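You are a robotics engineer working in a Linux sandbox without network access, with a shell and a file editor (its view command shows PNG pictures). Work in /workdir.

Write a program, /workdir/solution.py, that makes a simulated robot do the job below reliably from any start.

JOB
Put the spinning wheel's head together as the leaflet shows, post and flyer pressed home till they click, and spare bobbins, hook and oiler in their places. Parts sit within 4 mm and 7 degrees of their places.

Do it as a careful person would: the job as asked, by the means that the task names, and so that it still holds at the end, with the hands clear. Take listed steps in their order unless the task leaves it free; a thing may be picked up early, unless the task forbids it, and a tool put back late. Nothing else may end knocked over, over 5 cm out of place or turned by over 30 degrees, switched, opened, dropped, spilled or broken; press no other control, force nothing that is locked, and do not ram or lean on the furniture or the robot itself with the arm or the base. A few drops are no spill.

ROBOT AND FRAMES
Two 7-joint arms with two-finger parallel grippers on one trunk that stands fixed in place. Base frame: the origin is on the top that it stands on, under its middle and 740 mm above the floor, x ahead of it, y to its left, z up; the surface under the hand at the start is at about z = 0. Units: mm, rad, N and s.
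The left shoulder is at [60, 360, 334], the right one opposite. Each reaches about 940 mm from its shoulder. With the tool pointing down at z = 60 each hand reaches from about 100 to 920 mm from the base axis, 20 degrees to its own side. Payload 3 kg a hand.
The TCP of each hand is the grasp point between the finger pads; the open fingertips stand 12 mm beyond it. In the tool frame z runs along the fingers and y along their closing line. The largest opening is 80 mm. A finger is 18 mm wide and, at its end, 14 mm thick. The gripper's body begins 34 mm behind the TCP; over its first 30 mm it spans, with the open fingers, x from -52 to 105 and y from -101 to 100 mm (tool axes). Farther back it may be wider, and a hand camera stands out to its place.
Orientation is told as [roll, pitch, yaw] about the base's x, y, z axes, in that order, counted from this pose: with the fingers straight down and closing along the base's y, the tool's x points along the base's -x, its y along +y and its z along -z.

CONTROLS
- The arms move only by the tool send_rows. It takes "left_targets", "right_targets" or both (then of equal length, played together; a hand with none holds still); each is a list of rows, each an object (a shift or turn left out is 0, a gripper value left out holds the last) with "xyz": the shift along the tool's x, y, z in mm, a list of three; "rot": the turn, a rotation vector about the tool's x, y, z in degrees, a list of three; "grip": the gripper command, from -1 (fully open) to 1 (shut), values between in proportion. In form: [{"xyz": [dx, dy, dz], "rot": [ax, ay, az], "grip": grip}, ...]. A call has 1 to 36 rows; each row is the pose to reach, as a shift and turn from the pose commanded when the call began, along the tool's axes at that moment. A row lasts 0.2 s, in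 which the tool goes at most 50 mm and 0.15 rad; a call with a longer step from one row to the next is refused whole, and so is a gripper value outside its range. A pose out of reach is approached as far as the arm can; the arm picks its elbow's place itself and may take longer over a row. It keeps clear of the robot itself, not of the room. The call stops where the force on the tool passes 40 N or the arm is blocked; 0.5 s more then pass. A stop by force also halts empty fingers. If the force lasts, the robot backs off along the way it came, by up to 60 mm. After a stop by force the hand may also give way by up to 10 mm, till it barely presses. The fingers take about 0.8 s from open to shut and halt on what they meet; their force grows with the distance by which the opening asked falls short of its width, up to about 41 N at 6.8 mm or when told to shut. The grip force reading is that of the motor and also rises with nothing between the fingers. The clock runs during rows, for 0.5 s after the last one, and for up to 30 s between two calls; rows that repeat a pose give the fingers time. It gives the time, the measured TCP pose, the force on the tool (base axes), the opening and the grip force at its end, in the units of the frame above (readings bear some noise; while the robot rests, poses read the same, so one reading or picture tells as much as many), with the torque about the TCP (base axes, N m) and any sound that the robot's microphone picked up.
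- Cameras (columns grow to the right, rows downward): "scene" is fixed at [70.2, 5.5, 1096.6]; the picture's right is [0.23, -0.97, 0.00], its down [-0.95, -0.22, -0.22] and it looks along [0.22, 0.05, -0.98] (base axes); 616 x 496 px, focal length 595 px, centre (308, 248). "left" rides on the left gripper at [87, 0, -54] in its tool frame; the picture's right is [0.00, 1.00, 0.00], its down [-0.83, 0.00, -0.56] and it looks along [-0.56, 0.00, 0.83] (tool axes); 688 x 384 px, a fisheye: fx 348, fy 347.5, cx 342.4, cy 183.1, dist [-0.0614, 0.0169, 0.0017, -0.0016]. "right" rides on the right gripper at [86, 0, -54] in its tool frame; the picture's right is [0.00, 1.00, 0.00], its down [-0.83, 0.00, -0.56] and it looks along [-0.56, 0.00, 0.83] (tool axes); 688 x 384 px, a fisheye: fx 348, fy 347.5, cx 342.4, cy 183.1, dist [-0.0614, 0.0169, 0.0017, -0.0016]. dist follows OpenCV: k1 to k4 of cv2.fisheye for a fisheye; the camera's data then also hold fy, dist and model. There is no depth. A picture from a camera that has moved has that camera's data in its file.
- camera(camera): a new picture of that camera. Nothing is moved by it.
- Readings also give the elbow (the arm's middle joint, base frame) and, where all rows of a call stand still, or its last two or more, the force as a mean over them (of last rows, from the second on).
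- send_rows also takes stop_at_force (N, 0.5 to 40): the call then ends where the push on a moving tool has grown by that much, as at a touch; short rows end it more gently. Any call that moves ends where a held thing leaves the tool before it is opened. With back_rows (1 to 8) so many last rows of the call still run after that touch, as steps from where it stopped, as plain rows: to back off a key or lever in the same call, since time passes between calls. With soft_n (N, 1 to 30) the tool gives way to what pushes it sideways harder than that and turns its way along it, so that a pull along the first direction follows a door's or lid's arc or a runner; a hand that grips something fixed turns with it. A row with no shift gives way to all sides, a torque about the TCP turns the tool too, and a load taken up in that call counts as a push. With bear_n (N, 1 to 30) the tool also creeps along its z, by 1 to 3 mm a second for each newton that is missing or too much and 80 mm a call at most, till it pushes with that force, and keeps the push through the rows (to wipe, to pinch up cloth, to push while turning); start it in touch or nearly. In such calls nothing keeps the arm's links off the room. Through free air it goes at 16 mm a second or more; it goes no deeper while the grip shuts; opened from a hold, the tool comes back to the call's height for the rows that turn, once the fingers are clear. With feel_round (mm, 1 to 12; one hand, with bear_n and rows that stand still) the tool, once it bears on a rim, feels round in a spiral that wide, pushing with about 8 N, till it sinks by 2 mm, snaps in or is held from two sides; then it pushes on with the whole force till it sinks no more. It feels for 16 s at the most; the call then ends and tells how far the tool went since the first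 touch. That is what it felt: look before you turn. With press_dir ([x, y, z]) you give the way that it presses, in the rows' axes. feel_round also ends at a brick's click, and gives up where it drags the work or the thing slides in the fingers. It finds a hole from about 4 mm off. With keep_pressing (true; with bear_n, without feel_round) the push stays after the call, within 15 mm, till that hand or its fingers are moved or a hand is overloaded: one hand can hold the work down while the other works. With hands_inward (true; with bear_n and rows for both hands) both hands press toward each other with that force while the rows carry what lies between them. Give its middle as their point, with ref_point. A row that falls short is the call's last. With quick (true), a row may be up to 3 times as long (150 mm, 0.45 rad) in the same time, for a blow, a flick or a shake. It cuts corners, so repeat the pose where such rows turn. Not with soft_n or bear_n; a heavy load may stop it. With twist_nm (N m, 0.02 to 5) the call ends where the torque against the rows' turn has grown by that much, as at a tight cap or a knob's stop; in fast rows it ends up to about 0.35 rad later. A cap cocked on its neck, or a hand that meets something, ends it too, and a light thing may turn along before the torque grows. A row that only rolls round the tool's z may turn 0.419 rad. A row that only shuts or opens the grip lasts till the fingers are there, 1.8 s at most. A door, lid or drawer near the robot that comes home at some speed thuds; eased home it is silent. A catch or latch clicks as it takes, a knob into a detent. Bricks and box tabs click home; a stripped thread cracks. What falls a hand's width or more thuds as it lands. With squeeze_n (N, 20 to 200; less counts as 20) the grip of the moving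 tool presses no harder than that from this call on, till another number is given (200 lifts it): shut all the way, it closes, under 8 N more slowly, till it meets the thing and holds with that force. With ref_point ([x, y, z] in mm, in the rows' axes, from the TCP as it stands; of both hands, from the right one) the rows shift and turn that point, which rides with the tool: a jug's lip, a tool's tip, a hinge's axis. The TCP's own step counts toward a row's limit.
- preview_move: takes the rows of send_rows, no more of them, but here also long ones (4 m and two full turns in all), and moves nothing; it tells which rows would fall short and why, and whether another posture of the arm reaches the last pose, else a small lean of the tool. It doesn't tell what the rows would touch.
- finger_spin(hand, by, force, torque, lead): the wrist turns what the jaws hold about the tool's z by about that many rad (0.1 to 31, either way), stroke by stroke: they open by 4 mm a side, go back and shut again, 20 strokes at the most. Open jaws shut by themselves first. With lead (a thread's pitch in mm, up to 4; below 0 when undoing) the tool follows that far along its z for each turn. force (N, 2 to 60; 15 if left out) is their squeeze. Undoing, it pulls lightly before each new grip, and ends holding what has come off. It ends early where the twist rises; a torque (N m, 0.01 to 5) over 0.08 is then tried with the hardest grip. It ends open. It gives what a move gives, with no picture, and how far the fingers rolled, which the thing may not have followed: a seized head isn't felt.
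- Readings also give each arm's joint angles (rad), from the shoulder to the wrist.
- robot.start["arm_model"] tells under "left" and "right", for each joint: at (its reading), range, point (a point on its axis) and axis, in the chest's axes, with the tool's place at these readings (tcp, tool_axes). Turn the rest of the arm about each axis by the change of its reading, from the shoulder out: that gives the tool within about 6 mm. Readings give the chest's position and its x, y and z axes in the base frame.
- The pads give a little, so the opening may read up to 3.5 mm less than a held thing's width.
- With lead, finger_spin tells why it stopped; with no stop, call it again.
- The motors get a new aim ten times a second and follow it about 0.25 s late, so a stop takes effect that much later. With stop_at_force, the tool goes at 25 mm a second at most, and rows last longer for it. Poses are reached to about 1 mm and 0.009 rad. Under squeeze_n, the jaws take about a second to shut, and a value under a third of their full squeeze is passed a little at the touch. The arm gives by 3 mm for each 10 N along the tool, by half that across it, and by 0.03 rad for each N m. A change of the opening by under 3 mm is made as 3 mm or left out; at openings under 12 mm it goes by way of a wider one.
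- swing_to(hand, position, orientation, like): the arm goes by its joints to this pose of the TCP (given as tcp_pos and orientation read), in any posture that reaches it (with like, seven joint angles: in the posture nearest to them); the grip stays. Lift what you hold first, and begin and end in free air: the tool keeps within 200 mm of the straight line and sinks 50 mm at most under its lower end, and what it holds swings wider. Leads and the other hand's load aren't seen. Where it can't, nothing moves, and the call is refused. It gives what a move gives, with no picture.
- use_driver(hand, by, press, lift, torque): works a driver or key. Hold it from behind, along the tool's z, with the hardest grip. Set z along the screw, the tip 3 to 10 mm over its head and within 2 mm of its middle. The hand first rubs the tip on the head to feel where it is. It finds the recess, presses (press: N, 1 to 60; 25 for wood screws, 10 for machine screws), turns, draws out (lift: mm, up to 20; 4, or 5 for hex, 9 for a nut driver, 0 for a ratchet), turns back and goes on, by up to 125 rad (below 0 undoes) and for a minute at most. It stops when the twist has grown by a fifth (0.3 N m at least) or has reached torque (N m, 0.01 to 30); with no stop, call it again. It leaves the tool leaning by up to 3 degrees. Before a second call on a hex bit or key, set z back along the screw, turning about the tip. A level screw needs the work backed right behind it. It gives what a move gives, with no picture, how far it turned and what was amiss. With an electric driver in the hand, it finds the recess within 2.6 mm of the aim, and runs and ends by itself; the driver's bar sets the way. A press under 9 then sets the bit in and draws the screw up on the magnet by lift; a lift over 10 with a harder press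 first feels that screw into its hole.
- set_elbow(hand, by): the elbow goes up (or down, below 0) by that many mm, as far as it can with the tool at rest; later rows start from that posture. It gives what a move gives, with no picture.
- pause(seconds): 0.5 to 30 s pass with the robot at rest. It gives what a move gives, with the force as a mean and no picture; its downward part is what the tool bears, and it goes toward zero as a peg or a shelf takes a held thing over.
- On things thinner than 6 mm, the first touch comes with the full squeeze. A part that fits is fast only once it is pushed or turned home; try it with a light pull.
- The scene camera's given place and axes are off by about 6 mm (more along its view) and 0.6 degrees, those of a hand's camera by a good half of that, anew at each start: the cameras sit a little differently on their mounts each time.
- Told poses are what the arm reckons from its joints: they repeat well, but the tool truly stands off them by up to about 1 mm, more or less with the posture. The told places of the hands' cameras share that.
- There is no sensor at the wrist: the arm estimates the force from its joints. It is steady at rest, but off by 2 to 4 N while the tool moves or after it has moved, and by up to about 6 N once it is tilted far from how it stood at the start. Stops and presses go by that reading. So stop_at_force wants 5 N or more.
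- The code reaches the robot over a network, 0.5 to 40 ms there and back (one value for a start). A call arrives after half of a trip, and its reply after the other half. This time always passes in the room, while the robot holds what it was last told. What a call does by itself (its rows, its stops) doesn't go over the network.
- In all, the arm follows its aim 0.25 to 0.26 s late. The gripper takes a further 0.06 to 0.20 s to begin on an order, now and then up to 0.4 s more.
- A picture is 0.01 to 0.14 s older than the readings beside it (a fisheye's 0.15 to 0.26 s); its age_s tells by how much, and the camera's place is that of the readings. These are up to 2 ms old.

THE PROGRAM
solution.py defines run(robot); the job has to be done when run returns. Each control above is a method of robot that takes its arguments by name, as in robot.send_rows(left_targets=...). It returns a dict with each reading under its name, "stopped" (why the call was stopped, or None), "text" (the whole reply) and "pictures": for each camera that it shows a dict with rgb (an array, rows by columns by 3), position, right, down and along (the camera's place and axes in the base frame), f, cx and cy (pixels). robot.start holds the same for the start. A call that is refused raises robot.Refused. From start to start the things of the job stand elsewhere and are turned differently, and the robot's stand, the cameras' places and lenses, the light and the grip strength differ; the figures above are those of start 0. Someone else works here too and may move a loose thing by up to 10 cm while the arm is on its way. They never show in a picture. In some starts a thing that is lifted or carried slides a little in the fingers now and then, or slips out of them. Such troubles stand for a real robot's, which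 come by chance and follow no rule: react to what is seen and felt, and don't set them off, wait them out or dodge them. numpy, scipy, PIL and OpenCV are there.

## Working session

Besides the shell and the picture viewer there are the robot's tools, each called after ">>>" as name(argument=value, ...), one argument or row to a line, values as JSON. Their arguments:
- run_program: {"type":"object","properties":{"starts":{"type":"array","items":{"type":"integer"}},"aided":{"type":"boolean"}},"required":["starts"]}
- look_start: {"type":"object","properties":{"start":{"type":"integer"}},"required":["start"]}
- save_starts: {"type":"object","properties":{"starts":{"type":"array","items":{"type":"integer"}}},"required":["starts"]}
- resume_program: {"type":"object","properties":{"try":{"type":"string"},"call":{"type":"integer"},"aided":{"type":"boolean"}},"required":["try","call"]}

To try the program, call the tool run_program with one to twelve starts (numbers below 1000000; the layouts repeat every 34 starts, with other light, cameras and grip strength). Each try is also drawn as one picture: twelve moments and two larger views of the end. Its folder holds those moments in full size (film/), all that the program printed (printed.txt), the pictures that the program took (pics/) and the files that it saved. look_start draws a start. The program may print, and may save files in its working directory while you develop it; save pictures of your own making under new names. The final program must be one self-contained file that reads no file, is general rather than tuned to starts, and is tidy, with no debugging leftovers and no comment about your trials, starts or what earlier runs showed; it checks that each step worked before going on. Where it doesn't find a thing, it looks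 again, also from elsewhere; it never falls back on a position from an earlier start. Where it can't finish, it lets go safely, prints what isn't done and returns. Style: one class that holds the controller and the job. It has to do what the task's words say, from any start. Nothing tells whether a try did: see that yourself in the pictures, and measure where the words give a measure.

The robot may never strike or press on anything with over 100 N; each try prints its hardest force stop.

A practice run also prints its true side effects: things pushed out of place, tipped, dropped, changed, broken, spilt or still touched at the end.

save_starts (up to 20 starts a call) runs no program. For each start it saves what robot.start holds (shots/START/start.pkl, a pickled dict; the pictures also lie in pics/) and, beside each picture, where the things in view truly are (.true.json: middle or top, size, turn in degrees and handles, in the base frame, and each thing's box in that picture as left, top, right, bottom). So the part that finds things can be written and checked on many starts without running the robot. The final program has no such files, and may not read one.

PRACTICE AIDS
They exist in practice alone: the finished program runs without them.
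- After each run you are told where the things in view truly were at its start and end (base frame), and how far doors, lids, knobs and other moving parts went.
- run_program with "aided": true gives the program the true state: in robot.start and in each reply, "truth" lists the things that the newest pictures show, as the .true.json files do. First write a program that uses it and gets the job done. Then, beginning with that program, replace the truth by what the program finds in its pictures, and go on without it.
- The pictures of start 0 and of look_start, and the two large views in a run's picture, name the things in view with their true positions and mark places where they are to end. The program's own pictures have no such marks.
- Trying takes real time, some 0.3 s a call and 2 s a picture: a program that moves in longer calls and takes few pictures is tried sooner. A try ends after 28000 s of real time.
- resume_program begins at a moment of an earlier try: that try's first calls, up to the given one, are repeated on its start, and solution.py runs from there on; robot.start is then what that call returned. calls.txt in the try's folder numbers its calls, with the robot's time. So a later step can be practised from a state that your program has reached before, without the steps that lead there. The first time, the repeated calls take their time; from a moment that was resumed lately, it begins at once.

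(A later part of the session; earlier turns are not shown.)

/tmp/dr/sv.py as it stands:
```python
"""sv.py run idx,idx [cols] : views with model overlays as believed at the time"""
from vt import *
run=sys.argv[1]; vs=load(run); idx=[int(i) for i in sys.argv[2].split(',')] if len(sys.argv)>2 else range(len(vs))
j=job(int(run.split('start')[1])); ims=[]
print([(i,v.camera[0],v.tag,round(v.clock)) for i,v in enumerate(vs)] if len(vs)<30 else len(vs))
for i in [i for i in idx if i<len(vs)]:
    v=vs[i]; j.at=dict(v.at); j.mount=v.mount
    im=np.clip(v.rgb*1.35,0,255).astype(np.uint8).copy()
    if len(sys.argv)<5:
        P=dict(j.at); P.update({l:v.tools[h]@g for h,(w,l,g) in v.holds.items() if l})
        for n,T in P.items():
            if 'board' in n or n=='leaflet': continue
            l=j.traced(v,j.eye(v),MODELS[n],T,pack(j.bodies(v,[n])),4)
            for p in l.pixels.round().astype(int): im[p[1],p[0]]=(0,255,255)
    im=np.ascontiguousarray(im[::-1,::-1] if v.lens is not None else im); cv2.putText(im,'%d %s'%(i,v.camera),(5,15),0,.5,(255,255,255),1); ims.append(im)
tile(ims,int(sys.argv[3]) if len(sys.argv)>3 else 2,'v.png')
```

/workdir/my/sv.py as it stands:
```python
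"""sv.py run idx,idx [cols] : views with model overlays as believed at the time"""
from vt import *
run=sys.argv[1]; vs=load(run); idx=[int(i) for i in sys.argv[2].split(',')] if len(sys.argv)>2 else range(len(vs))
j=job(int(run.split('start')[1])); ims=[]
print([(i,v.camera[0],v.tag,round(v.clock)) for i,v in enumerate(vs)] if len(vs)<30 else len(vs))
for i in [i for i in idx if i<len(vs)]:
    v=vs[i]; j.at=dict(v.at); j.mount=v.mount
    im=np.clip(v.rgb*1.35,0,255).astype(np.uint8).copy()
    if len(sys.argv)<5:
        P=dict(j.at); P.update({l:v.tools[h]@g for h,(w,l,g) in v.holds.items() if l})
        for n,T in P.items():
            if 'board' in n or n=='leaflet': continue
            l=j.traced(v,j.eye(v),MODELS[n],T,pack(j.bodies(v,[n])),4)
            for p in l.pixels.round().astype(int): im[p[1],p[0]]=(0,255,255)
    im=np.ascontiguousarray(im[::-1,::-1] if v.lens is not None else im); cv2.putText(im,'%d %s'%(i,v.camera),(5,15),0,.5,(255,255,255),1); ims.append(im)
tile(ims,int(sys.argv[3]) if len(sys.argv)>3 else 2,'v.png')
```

```bash
cd /workdir/my; sed -n 1,290p src/8_do.py
```

```text
    # ------------------------------------------------------------ taking and setting down

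    def refit(self, name, views):
        """Match the base or a board anew; it counts as shifted only if that matches better."""
        firm = [part for part in self.group(name)[1:] if name != 'base' or part not in ON_AXLE]
        pose, model = levelled(self.at[name]), self.model_of(name, firm)
        still, shifted = (sought([name, *firm], model, pose, (far, far, 0.2, 0.05, 0.05, far / 2.5), pose) for far in (0.6, 5))
        self.fit([still], views, (3.5, 2, 1.5))
        self.fit([shifted], views, (16, 10, 6, 3.5, 2, 1.5))
        item = shifted if shifted.support > 1.12 * still.support + 0.04 and shifted.count > 60 else still
        if item.count > 60 and item.support < SEEN:
            return False
        self.move(name, item.pose)
        return True

    def track_base(self, views):
        """Match the base anew; if it is no longer about where it was, look for it."""
        if not self.refit('base', views):
            self.draw_back()
            self.locate('base')
            raise Setback('the base had moved')

    def match_held(self, arm, views, sideways):
        """The best match of a held part; only a view from the side shows how it has slid or turned between the fingers."""
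        end_on = abs(arm.grip[:3, 2] @ unit(spot(CAMERA_MOUNT))) > 0.93
        slide, lean = (3, 4) if sideways else (1.2, 0.02 if end_on else 1.2)
        sag, items = -unit(arm.tool[2, :3] * (1, 0, 1)), []
        for slid, turned in product((0, 5, 10), (0, 4, -4, 9, -9, 16, -16, 25, -25)):
            pose = shift(*slid * sag) @ turn(Y, turned) @ arm.grip
            items.append(sought([arm.load], MODELS[arm.load], pose, (slide, 0.4, slide, 0.5, lean, 0.5), np.eye(4), arm.hand))
            self.fit(items[-1:], views, (10, 6, 3.5, 2, 1.5))
            if not sideways or items[0].evidence > 0.65:
                break
        return max(items, key=lambda item: item.evidence * (1.1 if item is items[0] else 1))

    def watch(self, arm):
        """Views from a hand, and from the other one if it stands by."""
        other = self.other(arm)
        return [self.snap(each.hand) for each in ((arm, other) if other.watching or other.way_out else (arm,))]

    def take_aim(self, arm):
        """Match a held part and the base about its way in, each against the other; tell whether the part matched well."""
        name, views = arm.load, self.watch(arm)
        self.track_base(views)
        match, parts, pairs = self.match_held(arm, views, self.other(arm).watching), GOES_ON.get(name, []), []
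        for offset in [(0, 0), *2.2 * ANY_ROLL[::4, :2, 0]]:
            pose = levelled(self.at['base']) @ shift(*offset)
            base = sought(['base', *parts], self.model_of('base', parts), pose, (2, 2, 0.6, 0.1, 0.1, 0.3), pose @ shift(*mouth(name)))
            base.focus = mouth(name)
            pairs.append((copy(match), base))
            self.fit(pairs[-1], views, (6, 4, 3, 2, 1.5))
        held, base = max(pairs, key=lambda pair: (pair[0].evidence + pair[1].evidence) * (1.05 if pair is pairs[0] else 1))
        if base.support > SEEN:
            self.move('base', base.pose)
        if held.support > SEEN:
            arm.grip = held.pose
        slip = untwist(arm.grip @ arm.hold.pose)
        if np.linalg.norm(slip[:3]) > 7 or np.degrees(np.linalg.norm(slip[3:])) > 8:
            arm.hold = arm.hold._replace(pose=inverse(arm.grip))
            raise Setback(f'the {name} has shifted in the fingers')
        return held.support > 1.3 * SEEN

    def recheck(self, name, view):
        """Match a part anew from close by; if it is not there, look for its board or for itself."""
        board, before = self.on.get(name, (None,))[0], self.at[name]
        if not board or self.refit(board, [view]):
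            item = sought([name], MODELS[name], self.at[name], (3, 3, 0.5, 0.7, 0.7, 3), shift(*spot(self.at[name])))
            self.fit([item], [view], (4, 2.5, 1.5) if board else (9, 6, 3.5, 2, 1.5))
            if item.support > SEEN:
                self.at[name] = item.pose
            if item.evidence > SEEN:
                return
        if board:
            self.locate(board)
        if not board or np.linalg.norm(spot(self.at[name]) - spot(before)) < 4:
            self.locate(name)
        raise Setback(f'the {name} had moved')

    def take(self, arm, name, hold):
        path, before = self.reach(self.pick_stations(arm, name, hold), width=opening(hold)).path, self.at[name]
        self.recheck(name, self.snap(arm.hand))
        path = self.at[name] @ inverse(before) @ path
        arm.aim, arm.way_out = arm.tool, [path[0]]
        if not self.send(arm, path[1:3], stop_at_force=14):
            arm.aim = arm.tool
            self.send(arm, [path[3]], stop_at_force=10)
        miss = spot(inverse(arm.tool) @ path[3])
        if np.linalg.norm(miss) > 3:
            self.give_up_grip(arm, name, f'the fingers met something beside the {name}')
        self.jaws(arm, 0, squeeze_n=PARTS[name].squeeze)
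        if not -4 < arm.width - hold.width < (2 if hold.askew is None else 14):
            self.jaws(arm, opening(hold))
            self.give_up_grip(arm, name, f'the fingers did not close on the {name}')
        miss = spot(inverse(arm.tool) @ path[3])
        arm.load, arm.hold, arm.grip = name, hold._replace(askew=None), shift(miss[0], 0, miss[2]) @ inverse(hold.pose)
        self.taken_from[name] = self.at[name]
        self.on.pop(name, None)
        self.forget(name)
        arm.way_out = [path[4]]
        self.withdraw(arm)
        if arm.width > hold.width + 2:
            self.jaws(arm, 0, squeeze_n=PARTS[name].squeeze)
        if arm.width > hold.width + 2:
            self.send(arm, [path[3]], stop_at_force=8)
            self.let_go(arm, 25)
            self.give_up_grip(arm, name, f'the {name} sat askew in the fingers')

    def give_up_grip(self, arm, name, reason):
        """Draw back from a part that the fingers missed, and see how it lies now."""
        self.withdraw(arm)
        if name not in self.on:
            self.locate(name)
        raise Setback(reason)

    def withdraw(self, arm):
        way, arm.way_out = arm.way_out, []
        if way and self.send(arm, way):
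            raise Setback(f'the {arm.hand} hand was stopped as it drew back')

    def let_go(self, arm, clear):
        name, arm.load = arm.load, None
        self.jaws(arm, min(arm.hold.width + clear, 80))
        self.at[name] = arm.tool @ arm.grip
        arm.way_out = [arm.aim @ shift(z=-50)]

    def shed(self, arm):
        """After a slip the part may still hang in the fingers, even if they shut: lower the hand and open it wide."""
        arm.slipped, start = False, arm.tool
        self.jaws(arm, 0, squeeze_n=20)
        width, room = min(arm.width + 40, 80), 2 if arm.width > 0.4 else 60
        solids, balls, way, low = self.obstacles(), self.tool_balls(width), arm.joints[None], start
        for tool in subdivide([start, shift(z=-600) @ start], 8):
            way = follow(arm, way[0], [tool])
            if (way is None or not self.at_ease(arm, way, solids, self.other(arm).joints)
                    or clearance(solids, carry(tool[None], balls[:, :3]), balls[:, 3], 70)[0] < room):
                break
            low = tool
        self.send(arm, [low], stop_at_force=7)
        self.jaws(arm, width)
        arm.way_out = [start] + arm.way_out

    def set_down(self, arm, pose, fall):
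        """Put what a hand holds down in a pose, from which it may fall a little."""
        name, self.at[arm.load] = arm.load, pose
        stations = list(islice(self.pick_stations(arm, name, arm.hold), 4))
        self.forget(name)
        path = self.reach(station._replace(path=station.path[[4, 3]], joints=station.joints[[4, 3]]) for station in stations).path
        arm.way_out = [path[0]]
        if not self.send(arm, [shift(z=14) @ path[1]], stop_at_force=12):
            self.send(arm, [shift(z=-1.5) @ path[1]], step=2, stop_at_force=6)
        self.let_go(arm, 14)
        self.at[name] = shift(z=-fall) @ path[1] @ inverse(arm.hold.pose)
        self.withdraw(arm)
        self.recheck(name, self.snap(arm.hand))

    def drag(self, name, handle, holds, pose):
        """Grip a thing by a handle and draw it to another pose without lifting it."""
        change, ways = pose @ inverse(self.at[name]), []
        for hold in holds:
            tools = self.at[handle] @ PARTS[handle].turns @ hold.pose
            paths = np.stack([tools @ shift(z=-55), tools @ shift(z=-20), tools], 1)
            for arm in self.free_arms():
                balls, others = self.tool_balls(opening(hold)), self.obstacles(self.group(name))
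                for station in islice(self.stations(arm, paths, self.tilt_costs(tools), balls, self.obstacles(), 0.3), 3):
                    onward = change @ station.path[::-1]
                    way = follow(arm, station.joints[-1], onward)
                    if way is not None and self.at_ease(arm, way, others, RESTING):
                        ways.append(station._replace(index=hold))
        station = self.reach(sorted(ways, key=lambda station: station.cost), width=opening(holds[0]))
        arm, before = station.arm, self.at['base']
        self.track_base([self.snap(arm.hand)])
        path = self.at['base'] @ inverse(before) @ station.path
        arm.aim, arm.way_out = arm.tool, [path[0]]
        if self.send(arm, path[1:], stop_at_force=12):
            raise Setback(f'the fingers met something beside the {handle}')
        self.jaws(arm, 0, squeeze_n=200)
        gripped = arm.width > station.index.width - 4
        if gripped:
            self.send(arm, [pose @ inverse(self.at[name]) @ path[2]], step=6, stop_at_force=20)
            self.move(name, arm.tool @ inverse(path[2]) @ self.at[name])
        self.jaws(arm, opening(station.index))
        arm.way_out = [arm.aim @ shift(z=-55)]
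        self.withdraw(arm)
        if not gripped:
            raise Setback(f'the fingers did not close on the {handle}')

    def shove(self, name):
        """Make room about a part by pushing it, or the base or a board that it lies beside, with shut fingertips."""
        def meets(station):
            gaps = clearance(self.obstacles(), carry(station.path[:4], balls[:, :3]), balls[:, 3])
            return gaps[:2].min() > 1 and gaps[2:].min() < -2

        points, balls = self.points_of(name), self.tool_balls(0)
        near = [top for top in TOPS if distances(pack([(self.at[top], MODELS[top].solids)]), points).min() < 60 and points[:, 2].min() < TOPS[top]]
        for _, thing, face, far, pose in sorted((push for thing in [name] + near for push in self.pushes(thing, name)), key=lambda push: -push[0]):
            stations = merge(*(self.push_stations(arm, face, far, [thing], margin=1.5) for arm in self.free_arms()), key=lambda station: station.cost)
            with suppress(NoPlan):
                station = self.reach(filter(meets, stations), width=0)
                break
        else:
            raise NoPlan(f'there is no way to make room about the {name}')
        arm, station.arm.way_out = station.arm, [station.path[0]]
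        if not self.send(arm, [station.path[1]], stop_at_force=10):
            if not self.send(arm, [station.path[-1]], stop_at_force=14):
                self.move(thing, pose)
            back = shift(*-8 * face[:3, 2]) @ arm.tool
            arm.way_out = [back, shift(z=45) @ back]
        self.withdraw(arm)
        for each in dict.fromkeys((thing, name)):
            self.locate(each)

    def move_aside(self, name, grasps, wanted, fall=0, clear_of=None):
        """Set a part down elsewhere, taking it first unless it is in a hand."""
        arm, hold, pose = self.detour(name, grasps, wanted, fall, clear_of)
        if not arm.load:
            self.take(arm, name, hold)
        self.set_down(arm, pose, fall)

    def make_way(self, name, grasps):
        """Change something so that a part can be brought to its place: move a part in the way, the part itself or the base."""
        def clear_away(other, fall=0):
            self.move_aside(other, self.grasps(other), list(self.fitting_grasps(other)), fall, spot(self.at[name]))

        def shift_base(grasps):
            if 'post' not in self.group('base'):
                raise NoPlan(f'no hand can bring the {name} to its place')
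            self.drag('base', 'post', POST_HANDLES, self.better_base(name, grasps))

        wanted = list(self.fitting_grasps(name))
        if not wanted:
            return shift_base(None)
        blockers = [(other, freed) for other, freed in self.blockers(name) if len(freed) > len(grasps)]
        remedies = [partial(clear_away, other) for other, freed in blockers if any(self.placings(name, freed))]
        remedies += [partial(self.move_aside, name, grasps, wanted)] + [partial(clear_away, other) for other, _ in blockers]
        remedies += [partial(self.move_aside, name, grasps, wanted, fall) for fall in FALLS[1:3]] + [partial(shift_base, grasps)] * bool(grasps)
        remedies += [partial(self.move_aside, name, grasps, [], fall) for fall in FALLS] + [partial(self.shove, name)]
        self.first_that_works(remedies, f'no hand can take the {name}')

    def first_that_works(self, steps, complaint):
        for step in steps:
            with suppress(NoPlan):
                return step()
        raise NoPlan(complaint)

    def lay_aside(self, arm):
        """Set down what a hand holds, if possible so that it can be taken anew for its place."""
        if arm.load:
            steps = [partial(self.move_aside, arm.load, [(0, arm, arm.hold)], wanted, fall)
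                     for fall in FALLS for wanted in (list(self.fitting_grasps(arm.load)), [])]
            self.first_that_works(steps, f'there is nowhere to set the {arm.load} down')

    def fetch(self, name):
        """Get a part into a hand, and give a station from which it can be put in its place."""
        for _ in range(4):
            grasps = self.grasps(name)
            for hold, station in islice(self.placings(name, grasps), 1):
                self.take(station.arm, name, hold)
                return station
            self.make_way(name, grasps)
        raise Setback(f'there is no way to bring the {name} to its place')

    # ------------------------------------------------------------ putting in place

    def back_spindle(self, stations, beside):
        """Push the spindle home with shut fingertips and leave them there."""
        station = self.reach(stations, beside, 0)
        arm = station.arm
        for leg, options in enumerate(({'stop_at_force': 14}, {'stop_at_force': 16, 'step': 6})):
            arm.way_out = list(station.path[leg::-1])
            if self.send(arm, [station.path[(1, -1)[leg]]], **options):
                self.spindle_in_doubt = True
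                raise Setback('the fingers met something on their way to the whorl')
        self.note_spindle(0)

    def short(self, name):
        """How far a part on the axle is short of its place."""
        return short_of(name, 1)[2, 3] * spot(inverse(PLACES[name]) @ self.on[name][1])[2]

    def note_spindle(self, out):
        """Note how far the spindle stands out; as it goes in, it takes along what is on it."""
        way = max(self.short('spindle') - out, 0)
        self.on.update({part: ('base', self.on[part][1] @ short_of(part, way)) for part in THREADED if part in self.group('base')})
        self.on['spindle'] = 'base', PLACES['spindle'] @ short_of('spindle', out)
        self.move('base', self.at['base'])

    def gauge_spindle(self):
        """See how far the spindle stands out of the post."""
        views = []
        for _ in range(3):
            views.append(self.look(carry(self.place_of('spindle'), np.linspace(0, -90 * Z, 5)), 220, views, without=['spindle']))
```

```bash
cd /workdir/my; sed -n 290,560p src/8_do.py
```

```text
            views.append(self.look(carry(self.place_of('spindle'), np.linspace(0, -90 * Z, 5)), 220, views, without=['spindle']))
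            self.track_base(views)
            place = self.place_of('spindle')
            items = [sought(['spindle'], MODELS['spindle'], place @ short_of('spindle', mm), (1, 1, 4, 1, 1, 0.1), place) for mm in range(0, 110, 5)]
            for item in items:
                self.fit([item], views, (5, 3, 2, 1.5))
            best = max(items, key=lambda item: item.evidence)
            if best.support > 1.2 * SEEN:
                self.spindle_in_doubt = False
                return self.note_spindle(max(-spot(inverse(place) @ best.pose)[2], 0))
        raise Setback('the whorl is not to be seen')

    def observe(self, station):
        """Bring the other hand to where it sees a held part and its way in from the side, if it can get there."""
        arm, other = station.arm, self.other(station.arm)
        part, goal, heights = arm.tool @ arm.grip, spot(self.at['base'], mouth(arm.load)), fill(MODELS[arm.load].solids)[:, 2]
        points = np.vstack([carry(part, np.linspace(heights.min() * Z, heights.max() * Z, 6)),
                            np.linspace(spot(part, PARTS[arm.load].tip * Z), goal, 5)[:-1]])
        side = arm.tool[:3, 1] * np.sign(arm.tool[:3, 1] @ (other.shoulder - goal)) + 0.6 * Z
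        for distance in (210, 350):
            with suppress(Setback):
                self.reach(self.viewpoints([other], points, distance, facing=side, partner=station.joints[[0, 4, 6]], beside=arm), True)
                other.watching = True
                return

    def sight(self, station, wary):
        """Take aim; when wary, or when the part does not look as it should, with the other hand watching."""
        arm, other = station.arm, self.other(station.arm)
        if wary or not self.take_aim(arm):
            if not other.watching and not other.way_out:
                self.observe(station)
            self.take_aim(arm)

    def enter(self, arm, roll, offsets):
        """Feel a held part's tip into its hole or onto its pin; give the pose in which it will be home, or None."""
        name, entry = arm.load, PARTS[arm.load].entry
        for offset in offsets:
            goal = self.place_of(name) @ roll @ shift(*offset)
            before, within = (goal @ short_of(name, mm) @ inverse(arm.grip) for mm in (entry + 4, entry - 8))
            if not self.send(arm, [before], stop_at_force=12):
                self.send(arm, [within], step=2, stop_at_force=7)
            went = np.linalg.norm(spot(arm.tool) - spot(within)) < 3
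            if went and name in ON_AXLE:
                place = self.place_of(name)
                self.track_base(self.watch(arm))
                went = abs(spot(inverse(place) @ self.place_of(name))[2]) < 3
            if went:
                return goal
            self.send(arm, [before])
        return None

    def press_home(self, arm, way, most, backer=None):
        """Push on in short steps until the part clicks; a hand that backs it comes to meet it, so that the spindle stays home."""
        for _ in range(16):
            if backer and not self.clicked:
                self.send(backer, [shift(*-1.2 * way) @ backer.aim])
            if self.clicked or -arm.force @ way > most or self.send(arm, [shift(*(1.0 if backer else 1.5) * way) @ arm.aim]):
                break
        if not self.clicked:
            raise Setback(f'the {arm.load} did not click')

    def ease_off(self, arm, way):
        """Take the push off a part."""
        for _ in range(3):
            if -arm.force @ way > 4:
                self.send(arm, [shift(*0.3 * (arm.force @ way) * way) @ arm.aim])

    def share_end_play(self, arm, way):
        """Pull the flyer lightly till the whorl bears on the post, then leave the spindle's end play on both sides of it."""
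        self.send(arm, [shift(*-5.5 * way) @ arm.tool], step=2)
        self.withdraw(self.other(arm))
        self.send(arm, [shift(*2.2 * way) @ arm.aim])

    def line_up(self, arm, planned):
        """Bring a held part before its place and aim it, with the other hand behind the spindle if it is to go on that."""
        name, self.other(arm).watching = arm.load, False
        station = self.reach([station for _, station in self.placings(name, [(0, arm, arm.hold)])] or planned)
        if name not in THREADED or self.setbacks:
            self.sight(station, self.setbacks or name in ('post', 'spindle'))
        if name in THREADED:
            try:
                self.back_spindle(self.backings(station), True)
            except NoPlan:
                self.spindle_in_doubt = self.may_go_unbacked(name)
                if not self.spindle_in_doubt:
                    self.park(arm)
                    self.back_spindle(self.backings(station), True)
                    self.reach([station], beside=True)
            self.take_aim(arm)
        return station

    def find_way_in(self, arm, station):
        """Go by sight, then by feel, until the tip of a held part is in; give the pose in which the part will be home.

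        Unless a hand backs it, the base slides at each miss, so there is one probe to a look: toward the camera or away.
        """
        name, roll = arm.load, PARTS[arm.load].turns[station.index]
        for attempt, offsets in enumerate(PROBES):
            if attempt:
                self.sight(station, True)
            if name in ON_AXLE and not self.other(arm).way_out:
                to_camera = unit(spot(inverse(arm.grip) @ CAMERA_MOUNT)[:2])
                offsets = [NUDGES[(attempt + len(PROBES) * self.setbacks) % len(NUDGES)] * to_camera]
            arm.aim, arm.way_out = arm.tool, [station.path[0]]
            goal = self.enter(arm, roll, offsets)
            if goal is not None:
                return goal
        raise Setback(f'the {name} did not find its way in')

    def feed_spindle(self, arm, goal):
        """Push the spindle on in short stages, and stop if it binds and takes the base along; tell how far it stands out."""
        other, place = self.other(arm), self.place_of('spindle')
        for out in np.linspace(SHAFT - 8, arm.hold.early, int((SHAFT - arm.hold.early) / 9))[1:]:
            stopped = self.send(arm, [goal @ short_of('spindle', out) @ inverse(arm.grip)], step=4, stop_at_force=9)
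            seen = self.refit('base', [self.snap(other.hand if other.watching else arm.hand)])
            if stopped or not seen or abs(spot(inverse(place) @ self.place_of('spindle'))[2]) > 4:
                break
        out = max(-spot(inverse(self.place_of('spindle')) @ arm.tool @ arm.grip)[2], 0)
        if out > SHAFT - 30:
            raise Setback('the spindle stuck on its way in')
        return out

    def push_in(self, arm, goal):
        """Push a part that has entered as far as the fingers can take it; tell how far short of its place that is."""
        name, early = arm.load, arm.hold.early
        way, end = -goal[:3, 2], goal @ short_of(name, early) @ inverse(arm.grip)
        beyond = -4 if name == 'flyer' else 0 if early or name in THREADED else 2
        self.send(arm, [shift(*beyond * way) @ end], step=4, stop_at_force=9)
        if name == 'post':
            self.press_home(arm, way, 34)
        elif name == 'flyer':
            self.press_home(arm, way, 28, self.other(arm))
            self.share_end_play(arm, way)
        elif (spot(end) - spot(arm.tool)) @ way > (4 if name in THREADED else max(11 - early, 4)):
            raise Setback(f'the {name} stuck on its way in')
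        if name in THREADED:
            return early
        self.ease_off(arm, way)
        return 0

    def put(self, arm, planned=()):
        """Bring the part in a hand to its place and let it go there."""
        name, station = arm.load, self.line_up(arm, planned)
        self.clicked = False
        goal = self.find_way_in(arm, station)
        short = self.feed_spindle(arm, goal) if name == 'spindle' else self.push_in(arm, goal)
        self.withdraw(self.other(arm))
        self.let_go(arm, 8)
        self.withdraw(arm)
        for part in ahead_of(name):
            if self.short(part) > short:
                self.on[part] = 'base', PLACES[part] @ short_of(part, short)
        self.on[name] = 'base', PLACES[name] @ short_of(name, short)
        self.move('base', self.at['base'])
        self.confirm(name, arm)

    def in_place(self, name, view):
        """Whether a view shows a part in its place."""
        if not self.refit('base', [view]):
            return False
        item = sought([name], MODELS[name], self.at[name], (0.5, 0.5, 3, 1, 1, 0.1), self.at[name])
        self.fit([item], [view], (5, 3, 2, 1.5))
        return item.support > SEEN and abs(spot(inverse(self.at[name]) @ item.pose)[2]) < 4

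    def confirm(self, name, arm):
        """Make sure that a part is where it was put, looking again from elsewhere if need be."""
        views = [self.snap(arm.hand)]
        for _ in range(2):
            if self.in_place(name, views[-1]):
                return
            with suppress(Setback):
                views.append(self.look(self.points_of(name), 200, views, without=[name]))
        if not self.in_place(name, views[-1]):
            self.locate('base')
            self.locate(name)
            if not self.has_arrived(name):
                raise Setback(f'the {name} did not stay in its place')

    def has_arrived(self, name):
        """Whether a part that was looked for is in its place, or so far along the axle that it can be pushed home."""
        off = inverse(self.place_of(name)) @ self.at[name]
        short = short_of(name, 1)[2, 3] * off[2, 3]
        allowed = PARTS[name].entry - 12 if name in ON_AXLE else 4
        if np.hypot(*off[:2, 3]) < 4 and angle(off[:3, 2], Z) < 7 and -4 < short < allowed:
            if self.clicked or name not in ('post', 'flyer'):
                self.on[name] = 'base', PLACES[name] @ short_of(name, max(short, 0) * (name in ON_AXLE))
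        return name in self.group('base')

    def assemble(self, name):
        """Put a part in its place, going on from whatever a setback has left."""
        for arm in self.arms.values():
            if arm.load and (arm.load != name or not any(self.placings(name, [(0, arm, arm.hold)]))):
                self.lay_aside(arm)
            elif self.setbacks % 3 == 2:
                with suppress(NoPlan):
                    self.lay_aside(arm)
        holders = {arm.load: arm for arm in self.arms.values()}
        for part in PARTS:
            if part not in self.at and part not in holders:
                self.locate(part)
        with suppress(NoPlan):
            self.seat_spindle()
        if name in holders:
            self.put(holders[name])
        elif not self.has_arrived(name):
            station = self.fetch(name)
            self.put(station.arm, [station])

    def seat_spindle(self):
        """If the spindle stands out, push it home by its whorl, or else draw it home by its tip."""
        if self.spindle_in_doubt:
            self.gauge_spindle()
        if 'spindle' in self.group('base') and self.short('spindle') > 3:
            try:
                self.back_spindle(merge(*(self.whorl_stations(arm) for arm in self.free_arms()), key=lambda station: station.cost), False)
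                self.draw_back()
            except NoPlan:
                self.drag('spindle', 'spindle', SHAFT_HANDLES, self.place_of('spindle'))
                self.note_spindle(0)

    # ------------------------------------------------------------ the whole job

    def draw_back(self):
        for arm in self.arms.values():
            with suppress(Setback, Slip):
                if arm.slipped:
                    self.shed(arm)
                self.withdraw(arm)

    def see_to(self, name):
        """Put one part in its place; whatever goes wrong, draw back and try again."""
        for self.setbacks in range(TRIES):
            try:
                if name not in self.group('base'):
                    self.assemble(name)
                return self.seat_spindle()
            except Exception as trouble:
                print(f'Setback with the {name}: {trouble}.')
                self.draw_back()
        raise Setback(f'the {name} could not be put in its place')

    def work(self):
        try:
            self.survey()
            self.first_at = dict(self.at)
            for name in PARTS:
                self.see_to(name)
        except Setback as trouble:
            print(f'Stopped: {trouble}.')
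        for step, arm in product((self.lay_aside, self.make_room), self.arms.values()):
            self.draw_back()
            with suppress(Setback, Slip):
                step(arm)
        missing = [name for name in PARTS if name not in self.group('base')]
        print('Not done: ' + ', '.join(missing) + '.' if missing else 'The head is put together.')


def run(robot):
    Job(robot).work()
```

```bash
cd /workdir/my; cat z6.py; echo ------; cat z7.py; echo ------; cat z11.py; echo -----; cat ed.py; echo ----; cat log.py; echo; echo ----; cat devsol.py; cat ../solution.py
```

```text
"""z6.py run name idx,idx;idx.. : find on recorded views"""
from log import *
from vt import load, job
def setup(run,vs,i,name):
    j=job(int(run.split('start')[1])); v=vs[i]; j.at=dict(v.at); j.on=dict(v.on); j.mount=v.mount; j.keep_out=v.keep_out; j.top=v.top; j.table_tint=v.table_tint
    j.room=surroundings(j.top[0][1],*j.top[1]); j.first_base=j.at['base']; j.first_at=dict(j.at); j.on.pop(name,None); j.forget(name); return j
def err(name,T,vs,i):
    p=spot(T,(0,0,MID.get(name,0)))
    for v in vs[i::-1][:6]:
        c=[t for t in v.truth if t['name']==TRUE[name]]
        if c: return min(np.linalg.norm(p-t['centre']) for t in c)
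    return -1
if __name__=='__main__':
    run,name=sys.argv[1:3]; vs=load(run)
    for g in sys.argv[3].split(';'):
        idx=[int(i) for i in g.split(',')]; j=setup(run,vs,idx[-1],name); t=time.time()
        r=j.find(name,[vs[i] for i in idx])
        print(g,['%.2f%s s%.2f e%.0f'%(i.rating,'R'*int(i.raised),i.score,err(name,i.pose,vs,idx[-1])) for i in r[:5]],'%.0fs'%(time.time()-t),flush=True)
------
from z6 import *
from vt import overlay,tile
run,name=sys.argv[1:3]; vs=load(run)
for g in sys.argv[3].split(';'):
    idx=[int(i) for i in g.split(',')]; j=setup(run,vs,idx[-1],name); V=[vs[i] for i in idx]; print(idx)
    om=j.matches
    def m(*a):
        r=om(*a); L=sorted([(err(name,T,vs,idx[-1]),sc,rest) for sc,rest,T in r])[:3]
        print('  level',a[3],len(r),'top %.2f'%max([x[0] for x in r],default=0),['e%.0f s%.2f %s'%l for l in L if l[0]<30]); return r
    j.matches=m; G=j.guesses(name,V,j.top)
    for sc,T,ra in G:
        e=err(name,T,vs,idx[-1])
        if e<30: i=j.rated(name,V,sc,T,ra); print('   guess %.2f'%sc,ra,f1(spot(T)),'e%.0f'%e,'-> r%.2f sup %.2f n %d e%.0f col %.2f'%(i.rating,i.support,i.count,err(name,i.pose,vs,idx[-1]),j.colouring(i)))
------
from z9 import *
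from vt import load
def at_view(run,i):
    v=load(run)[i]; j=T(int(run.split('start')[1])%34); j.ev=[]; j.name=''; j.at=dict(v.at); j.on=dict(v.on); j.keep_out=v.keep_out; j.top=v.top; j.room=surroundings(j.top[0][1],*j.top[1]); j.first_at=dict(j.at)
    for a in j.arms.values(): j.robot.r.put(a.hand,RESTING)
    j.note(j.robot.r.r); return j
def failed(run,name):
    import glob
    for f in glob.glob('../runs/%s/state*.pkl'%run):
        d=pickle.load(open(f,'rb'))
        if d.get('name')==name:
            j=at_view(run,20); j.at=d['at']; j.on=d['on']; j.first_at=d['first_at']; j.name=name; return j
CASES=[('036_start284',89,'inner pin'),('036_start287',104,'knob'),('036_start261',96,'outer pin'),('036_start272',83,'inner pin'),('036_start290',111,'red bobbin'),('036_start281',50,'spindle'),('036_start287',44,'spindle'),('035_start249',63,'inner pin')]
def get(k):
    r,i,n=CASES[k]; j=at_view(r,min(i,len(load(r))-1)); j.name=n; return j,n
if __name__=='__main__':
    C=[get(k) for k in range(len(CASES))]
    for j,n in C: print(n,f1(spot(j.at[n])) if n in j.at else None)
    I=[plot(j,n,200,1.2) for j,n in C]
    cv2.imwrite('v.png',np.vstack([np.hstack(I[:4]),np.hstack(I[4:])]))
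-----
import re
def sub(f,a,b):
    f='/workdir/my/src/'+f; s=open(f).read(); assert s.count(a)==1,(f,a,s.count(a)); open(f,'w').write(s.replace(a,b))
def method(f,name,new):
    """replace a method (up to the next def/section at the same indent)"""
    f='/workdir/my/src/'+f; s=open(f).read(); m=re.search(r'^( *)def %s\('%name,s,re.M); assert m,name
    ind=m.group(1); n=re.compile(r'^(?:%s(?:def |# ---)|[^ \n])'%ind,re.M).search(s,s.index('\n',m.end())+1)
    end=n.start() if n else len(s); old=s[m.start():end]; tail=old[len(old.rstrip('\n')):]
    open(f,'w').write(s[:m.start()]+(new.strip('\n')+tail if new.strip() else '')+s[end:])
----
"""dev subclass with step logging"""
from devjob import *
import functools, traceback
TRUE={'base':'spinning head base','post':'bearing post','spindle':'whorl spindle','washer':'leather washer','empty bobbin':'empty bobbin','flyer':'wooden flyer','knob':'tension knob','inner pin':'steel bobbin pin','outer pin':'steel bobbin pin','red bobbin':'red wool bobbin','green bobbin':'green wool bobbin','oiler':'yellow oiler','hook':'blue threading hook','spindle board':'spindle parts board','bobbin board':'bobbin board'}
MID={'base':15,'post':52.5,'spindle':61,'flyer':-20,'knob':2,'hook':54,'oiler':40,'spindle board':25,'bobbin board':18}
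def f1(v): return '('+' '.join('%.1f'%x for x in np.ravel(v))+')'
def d6(T): return f1(untwist(T)*(1,1,1,57.3,57.3,57.3))
class Log(Dev):
    def __init__(s,robot):
        s.dbg_found=[]; s.depth=0; s.truth={}; s.calls=0
        s.out=open('log.txt','w') if type(robot).__name__!='Fake' else sys.stdout
        import sol
        def tell(*a):
            s.say('>>>',*a)
            if sys.exc_info()[0] and not issubclass(sys.exc_info()[0],(Setback,Slip)): traceback.print_exc(file=sys.stdout)
            if s.out is not sys.stdout: print('%.0f'%s.reply.get('clock',0),*a,flush=True)
        sol.print=tell
        super().__init__(robot)
    def say(s,*a):
        print('%5.0f #%d v%d'%(s.reply.get('clock',0),sum(v[0] for v in s.robot.t.values()),len(s.views)-1),' '*s.depth,*a,flush=True,file=s.out)
    def snap(s,camera):
        n=len(s.robot.truths); v=super().snap(camera); v.truth=s.robot.truths[-1] if len(s.robot.truths)>n else []; v.on=dict(s.on); v.keep_out=list(s.keep_out); v.top=s.top; v.table_tint=dict(s.table_tint); s.views.append(SimpleNamespace(truth=v.truth)); s.store(v); return v
    def store(s,v):
        d={k:x for k,x in vars(v).items() if k not in('image','tint')}; d['rgb']=cv2.imencode('.png',v.rgb,[cv2.IMWRITE_PNG_COMPRESSION,1])[1]
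        with open('views.stream','ab') as f: pickle.dump(d,f)
    def err(s,name,T=None):
        """belief minus truth from the last views"""
        T=s.at.get(name) if T is None else T
        if T is None: return ''
        p=spot(T,(0,0,MID.get(name,0)))
        for v in s.views[::-1][:3]:
            c=[t for t in v.truth if t['name']==TRUE[name]]
            if c:
                t=min(c,key=lambda t:np.linalg.norm(p-t['centre']))
                return 'err%s tilt %d'%(f1(p-t['centre']),t['tilt'])+(' dyaw %.1f'%((np.degrees(np.arctan2(T[1,0],T[0,0]))-t['yaw']+180)%360-180) if name not in PARTS else '')
        return ''
    def note(s,reply):
        if reply.get('stopped') or reply.get('heard'):
            s.reply=reply; s.say('   !',str(reply.get('stopped'))[:75],[np.round(reply[h+'_joint angles'],3).tolist() for h in HANDS if 'changed by' not in str(reply.get('stopped')) and reply.get('stopped')],reply.get('heard') or '','F',f1(reply['left_wrist_force']),f1(reply['right_wrist_force']))
        for k,v in reply.items():
            if 'leant' in k or 'leant' in str(v)[:300] and k!='text': s.say('   LEANT',k,str(v)[:100],[np.round(reply[h+'_joint angles'],3).tolist() for h in HANDS]); print('LEANT',k,str(v)[:80],'%.0f'%reply['clock'])
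        super().note(reply)
    def fit(s,items,views,*a,**k):
        old=[i.pose for i in items]; super().fit(items,views,*a,**k)
        s.its+=items
        if not s.quiet:
            for i,o in zip(items,old): s.say('fit',i.names[0],d6(inverse(i.axes)@i.pose@inverse(o)@i.axes),'sup %.2f n %d'%(i.support,i.count),s.err(i.names[0],s.arms[i.hand].tool@i.pose if i.hand else i.pose))
    quiet=False; its=[]
    def refit(s,name,views):
        s.quiet=True; s.its=[]; o=s.at[name]
        try: r=super().refit(name,views)
        finally: s.quiet=s.aiming
        if s.aiming and r and s.at[name] is s.its[0].pose: return r
        s.say('refit',name,r,*['%s sup %.2f n %d%s'%(f1((untwist(i.pose@inverse(o)@shift(*spot(o)))-np.r_[spot(o),0,0,0])[[0,1,5]]*(1,1,57.3)),i.support,i.count,'*'*(i.pose is s.at[name])) for i in s.its],s.err(name)); return r
    def find(s,name,views,*a):
        s.quiet=True; t=time.process_time()
        try: r=super().find(name,views,*a)
        finally: s.quiet=False
        s.say('find',name,len(views),*(['%.2f'%r[0].rating,'raised'*int(r[0].raised),f1(spot(r[0].pose)),s.err(name,r[0].pose)] if r else []),' '.join('%.2f'%i.rating for i in r[1:4]),'%.0fs'%(time.process_time()-t)); return r
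    def take(s,arm,name,hold):
        s.tag=name; s.say('TAKE',name,arm.hand,'hold',[h.pose is hold.pose for h in PARTS[name].holds].index(True),hold.askew is not None,f1(hold.pose[:3,3]),f1(hold.pose[:3,2]),hold.width,hold.early)
        super().take(arm,name,hold); s.say('took w %.1f'%arm.width,d6(arm.grip@hold.pose))
    def enter(s,arm,roll,offsets):
        r=super().enter(arm,roll,offsets); s.say('enter',len(offsets),r is not None,'F',f1(arm.force)); return r
    def let_go(s,arm,clear):
        name=arm.load; s.say('let go',name,'F',f1(arm.force),'w %.1f'%arm.width,'rel',f1(spot(inverse(s.place_of(name))@arm.tool@arm.grip))); super().let_go(arm,clear)
    def take_aim(s,arm):
        g=arm.grip; b=s.at['base']; name=arm.load; s.quiet=True; s.its=[]; r=None; s.aiming=True
        try: r=super().take_aim(arm); return r
        finally:
            s.quiet=s.aiming=False; I=s.its[-14:]
            if len(I)==14 and arm.load:
                k=max(range(7),key=lambda k:(I[2*k].evidence+I[2*k+1].evidence)*(1 if k else 1.05))
                s.say('aim',name,r,'W'*s.other(arm).watching,'grip',d6(arm.grip@inverse(g)),'sup %.2f n %d'%(I[2*k].support,I[2*k].count),'base',k,f1(spot(s.at['base'],mouth(name))-spot(b,mouth(name))),'sup %.2f n %d'%(I[2*k+1].support,I[2*k+1].count),s.err(name,arm.tool@arm.grip),s.err('base'))
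    aiming=False
    def route(s,arm,goal):
        t=time.process_time(); r=super().route(arm,goal); t=time.process_time()-t
        if not r[1] or t>3: s.say('route',arm.hand,r[1],len(r[0]),'%.0fs'%t,np.round(arm.joints,2).tolist(),np.round(goal,2).tolist(),'other',np.round(s.other(arm).joints,2).tolist())
        if not r[1] or t>2: s.keep_state('route',arm=arm.hand,goal=goal,ok=r[1])
        return r
    def swing(s,arm,joints,halvings=2):
        if halvings<2: s.say('swing refused',arm.hand,halvings,np.round(arm.joints,2).tolist(),np.round(joints,2).tolist())
        return super().swing(arm,joints,halvings)
    def reach(s,stations,*a,**k):
        seen=[]
        try: return super().reach((seen.append(x) or x for x in stations),*a,**k)
        except NoPlan:
            if seen or sys._getframe(1).f_code.co_name not in('shove','sweep'): s.say('reach failed',len(seen),sys._getframe(1).f_code.co_name); s.keep_state('reach')
            raise
    states=0
    def keep_state(s,what,**k):
        if s.states>40: return
        import pickle; s.states+=1; s.say('state',s.states)
        pickle.dump(dict(what=what,at=s.at,on=s.on,keep_out=s.keep_out,top=s.top,room=s.room,setbacks=s.setbacks,first_at=s.first_at,arms=s.arms,**k),open(('/workdir/my/hard/%d_'%s.n if s.out is sys.stdout else '')+'state%d.pkl'%s.states,'wb'))
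    def map_table(s,views):
        super().map_table(views); s.say('table',s.top,len(s.keep_out))
    def note_spindle(s,out):
        super().note_spindle(out); s.say('spindle out %.1f'%out,s.err('spindle'))
    def in_place(s,name,views):
        r=super().in_place(name,views); s.say('in_place',name,r); return r
    def score(s):
        if not s.robot.truths or not s.first_at: return
        n=len(s.views); s.setbacks=0; s.snap('scene')
        with suppress(Setback): s.look(s.points_of('base')+60*Z,330,without=s.group('base'))
        T=[t for v in s.views[n:] for t in v.truth]; b=[t for t in T if t['name']==TRUE['base']][0]
        B=shift(*b['centre'][:2])@turn(Z,b['yaw']); out=[]
        for name in PARTS:
            c=[t for t in T if t['name']==TRUE[name]]
            if not c: out.append(name+' unseen'); continue
            p=spot(PLACES[name],(0,0,MID.get(name,0))); t=min(c,key=lambda t:np.linalg.norm(spot(inverse(B),t['centre'])-p)); e=spot(inverse(B),t['centre'])-p
            tilt=min(t['tilt']%90,-t['tilt']%90)
            if np.linalg.norm(e)>2.5 or tilt>3 or name in ON_AXLE: out.append('%s %s'%(name[:4],f1(e))+' tilt %d'%t['tilt']*(tilt>2))
        print('SCORE',out,'base moved %.0f'%np.linalg.norm(spot(B)-spot(s.first_at['base'])),'t %.0f'%s.reply['clock'])
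    def work(s):
        try: super().work(); s.score()
        except Exception: traceback.print_exc(file=sys.stdout)
        finally: s.save()
def traced(name):
    def f(s,*a,**k):
        s.say(name.upper(),*[getattr(x,'hand',x) if not isinstance(x,np.ndarray) else f1(spot(x) if x.shape==(4,4) else x) for x in a if isinstance(x,(str,SimpleNamespace,np.ndarray))]); s.depth+=1
        try: return getattr(super(Log,s),name)(*a,**k)
        finally: s.depth-=1
    setattr(Log,name,f)
for n in ('locate','put','set_down','drag','back_spindle','observe','press_home','see_to','better_base','detour','make_way','lay_aside','shed','gauge_spindle','feed_spindle','shove'): traced(n)
class TimeUp(BaseException): pass
class Drop(Log):
    """lets parts fall while they are carried"""
    def __init__(s,robot,every=2,limit=3500):
        super().__init__(robot); import os,re
        m=re.search(r'start(\d+)',os.getcwd()); h=int(m.group(1)) if m else int(robot.start['pictures']['scene']['rgb'][::7,::7].sum())
        s.rng=np.random.default_rng(h); s.drops=list(PARTS)[h%every::every]; s.count=None; s.limit=limit; s.failed=[]; s.lost=0
    def note(s,reply):
        super().note(reply)
        if time.time()-s.t0>getattr(s,'limit',1e9): raise TimeUp
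    def work(s):
        try: super().work()
        except TimeUp: print('TIME UP',s.tag)
    def search(s,name,*a):
        try: return super().search(name,*a)
        except Setback: s.lost+=1; raise
    def assemble(s,name):
        if s.lost>0 or s.setbacks>5: raise Setback('dev: given up')
        super().assemble(name)
    def see_to(s,name):
        if any(p in s.failed for p in GOES_ON.get(name,[])+list(ahead_of(name))): s.failed.append(name); return
        s.lost=0
        try: super().see_to(name)
        except Setback:
            print('FAILED',name); s.failed.append(name); s.keep_state('failed',name=name)
            for arm in s.arms.values():
                with suppress(Setback,Slip): s.lay_aside(arm)
            for p in PARTS:
                if p not in s.at: s.at[p]=shift(-500,0,0)
    def line_up(s,arm,*a):
        if arm.load in s.drops:
            s.drops.remove(arm.load); s.count=int(s.rng.integers(0,3))
            if s.rng.random()<.4: s.drop(arm)
        try: return super().line_up(arm,*a)
        finally: s.count=None
    def drop(s,arm):
        s.count=None; s.say('DROP',arm.load,f1(spot(arm.tool)))
        s.robot.send_rows(**{arm.hand+'_targets':[{'grip':max(1-(arm.width+10)/40,-1)}]*4}); s.jaws(arm,0)
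    def travel(s,arm,way):
        if s.count is not None and arm.load and way:
            for k,goal in enumerate(way):
                if k==min(s.count,len(way)-1):
                    super().travel(arm,[arm.joints+(goal-arm.joints)*s.rng.uniform(.2,1)]); s.drop(arm)
                super().travel(arm,[goal])
        else: super().travel(arm,way)

----
import sys; sys.path.insert(0,'/workdir/my')
from log import *
def run(robot):
    Log(robot).work()
import sys; sys.path.insert(0,'/workdir/my')
from log import *
def run(robot):
    Drop(robot).work()
```

```bash
cd /workdir/my; export OMP_NUM_THREADS=1 OPENBLAS_NUM_THREADS=1; cp -r src src_036; grep -n -A30 'DROP empty' ../runs/036_start267/log.txt | grep -v -E 'refit|in_place|SEE_TO| PUT|took|given up|LAY_ASIDE|DETOUR|state' | cut -c1-150 | head -30; python3 z7.py 036_start267 "empty bobbin" "52;53;54;52,53,54"; python3 sv.py 036_start267 52,53,54,89,90,91 3 raw
```

```text
121:  552 #222 v51    DROP empty bobbin (338.6 -322.2 225.0)
122-  554 #224 v51   >>> Setback with the empty bobbin: the empty bobbin slipped out of the fingers.
123-  554 #224 v51   SHED left
124-  563 #228 v51   LOCATE empty bobbin
125-  565 #230 v52    find empty bobbin 1 0.13 raised (362.7 -255.6 47.8) err(37.7 50.4 -9.2) tilt 72 0.13 12s
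126-  588 #236 v53    find empty bobbin 2  14s
127-  606 #238 v54    find empty bobbin 3  19s
128-  629 #240 v55    reach failed 0 sweep
130-  635 #245 v57    reach failed 0 sweep
132-  641 #250 v60    find empty bobbin 9 0.13 raised (263.7 144.7 44.0) err(-61.3 450.7 -13.0) tilt 72 0.13 30s
133-  673 #252 v61    find empty bobbin 1 0.15 raised (263.5 146.8 40.3) err(-61.5 452.8 -16.7) tilt 72 0.12 7s
134-  685 #254 v62    find empty bobbin 2  11s
135-  699 #256 v63    reach failed 0 sweep
137-  727 #272 v69    find empty bobbin 18  41s
138-  727 #272 v69   >>> Setback with the empty bobbin: the empty bobbin is not to be found.
151-  727 #272 v69   TAKE knob left hold 3 False (0.0 0.0 17.0) (-0.5 0.0 -0.9) 22 0.0
[52]
  level 0 0 top 0.00 []
  level 15.0 11 top 0.18 []
  level 30.0 7 top 0.21 []
  level 10.0 0 top 0.00 []
  level 20.0 0 top 0.00 []
  level 10.0 50 top 0.26 []
  level 20.0 42 top 0.25 []
[53]
  level 0 0 top 0.00 []
  level 15.0 4 top 0.11 []
  level 30.0 0 top 0.00 []
  level 10.0 0 top 0.00 []
  level 20.0 0 top 0.00 []
  level 10.0 5 top 0.12 ['e12 s0.10 (0, 0, 10.0)']
  level 20.0 4 top 0.11 []
[54]
  level 0 0 top 0.00 []
  level 15.0 3 top 0.12 []
  level 30.0 0 top 0.00 []
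  level 10.0 0 top 0.00 []
  level 20.0 0 top 0.00 []
  level 10.0 0 top 0.00 []
  level 20.0 0 top 0.00 []
[52, 53, 54]
  level 0 0 top 0.00 []
  level 15.0 33 top 0.17 []
  level 30.0 14 top 0.13 []
  level 10.0 0 top 0.00 []
  level 20.0 0 top 0.00 []
  level 10.0 84 top 0.21 ['e6 s0.14 (0, 0, 10.0)', 'e29 s0.10 (90, 0, 10.0)']
  level 20.0 104 top 0.22 ['e7 s0.13 (0, 0, 20.0)', 'e22 s0.11 (90, 0, 20.0)', 'e24 s0.11 (90, 0, 20.0)']
122
```

View /workdir/my/v.png

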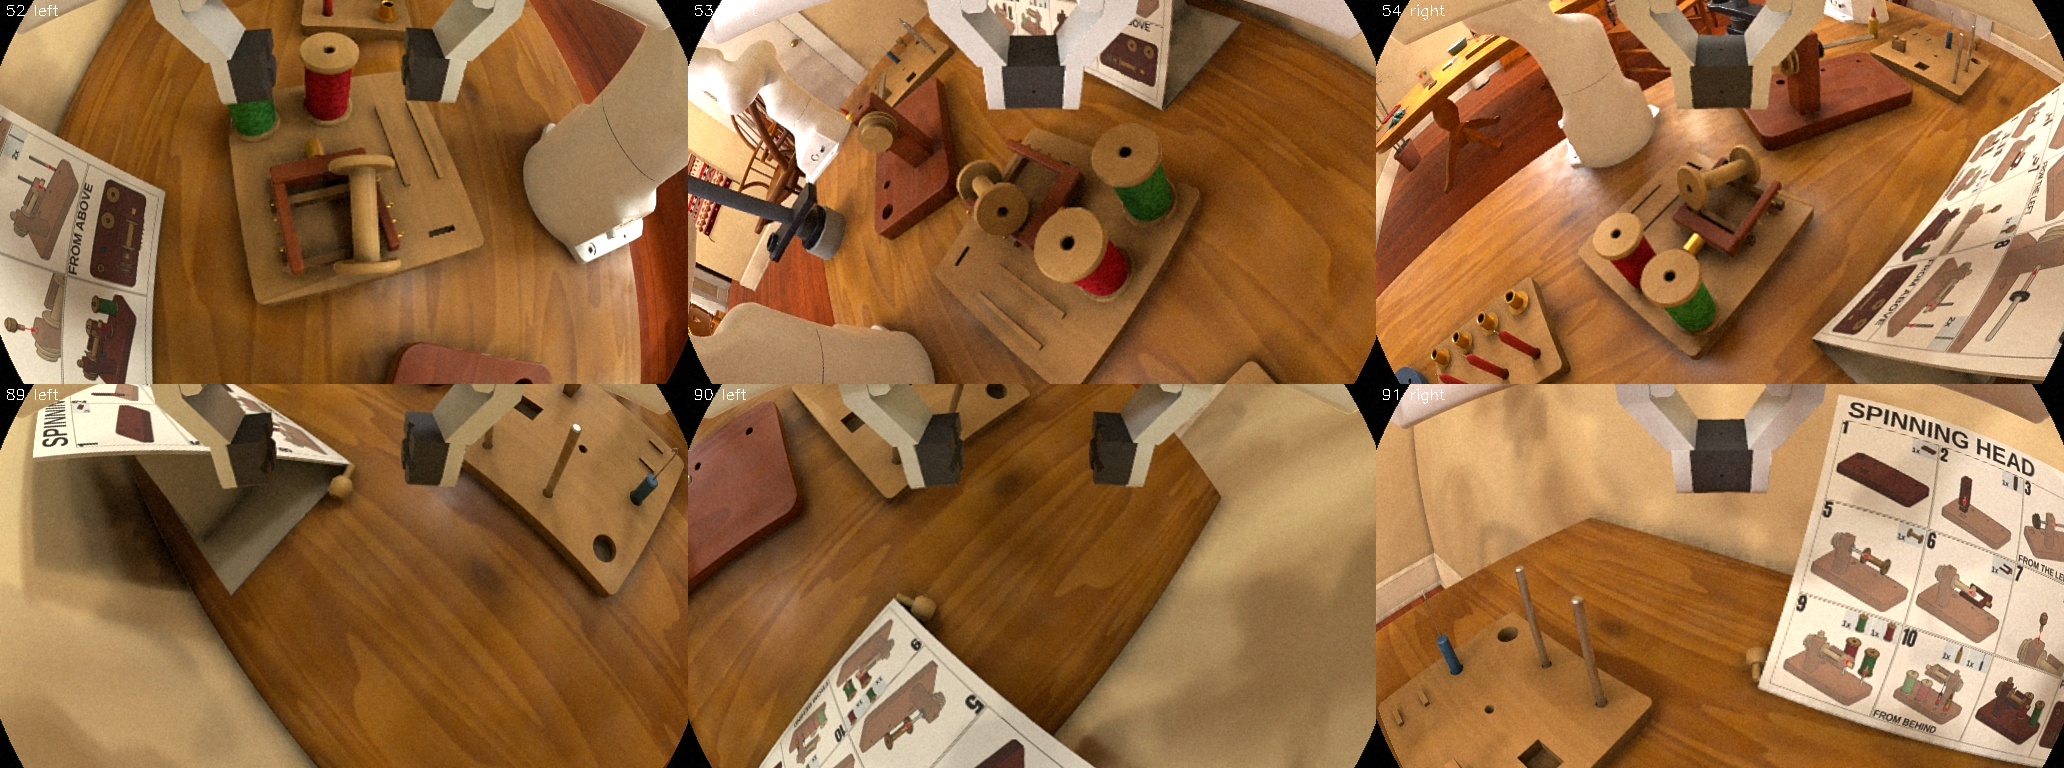

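```bash
cd /workdir; for f in runs/0[1-3]*/log.txt; do awk -v F=$f '/DROP/{d=NR} /slipped out|shifted in the fingers/{ if(NR-d>3) print F, $1, $0}' $f; done | sed 's/runs\///; s/\/log.txt//' | cut -c1-150 | tail -70; ls runs | wc -l
```

```text
028_start105 662   662 #252 v53   >>> Setback with the knob: the knob has shifted in the fingers.
028_start105 743   743 #278 v59   >>> Setback with the knob: the knob has shifted in the fingers.
028_start105 824   824 #304 v63   >>> Setback with the knob: the knob has shifted in the fingers.
028_start107 219   219 #61 v17   >>> Setback with the post: the post slipped out of the fingers.
028_start107 252   252 #72 v20   >>> Setback with the post: the post slipped out of the fingers.
028_start120 1004  1004 #376 v80   >>> Setback with the oiler: the oiler slipped out of the fingers.
028_start121 676   676 #270 v52   >>> Setback with the inner pin: the inner pin slipped out of the fingers.
028_start127 219   219 #62 v18   >>> Setback with the post: the post slipped out of the fingers.
028_start127 441   441 #161 v36   >>> Setback with the spindle: the spindle has shifted in the fingers.
033_start158 930   930 #432 v86   >>> Setback with the red bobbin: the red bobbin slipped out of the fingers.
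033_start158 1154  1154 #551 v106   >>> Setback with the hook: the hook has shifted in the fingers.
035_start231 550   550 #216 v49   >>> Setback with the empty bobbin: the empty bobbin slipped out of the fingers.
035_start239 230   230 #91 v22   >>> Setback with the spindle: the spindle slipped out of the fingers.
035_start249 577   577 #289 v60   >>> Setback with the inner pin: the inner pin slipped out of the fingers.
036_start261 817   817 #363 v77   >>> Setback with the knob: the knob has shifted in the fingers.
036_start267 451   451 #174 v40   >>> Setback with the washer: the washer slipped out of the fingers.
036_start267 985   985 #352 v88   >>> Setback with the knob: the knob slipped out of the fingers.
036_start287 916   916 #265 v60   >>> Setback with the spindle: the spindle has shifted in the fingers.
036_start290 717   717 #321 v67   >>> Setback with the flyer: the flyer slipped out of the fingers.
036_start296 946   946 #388 v82   >>> Setback with the knob: the knob has shifted in the fingers.
99
```

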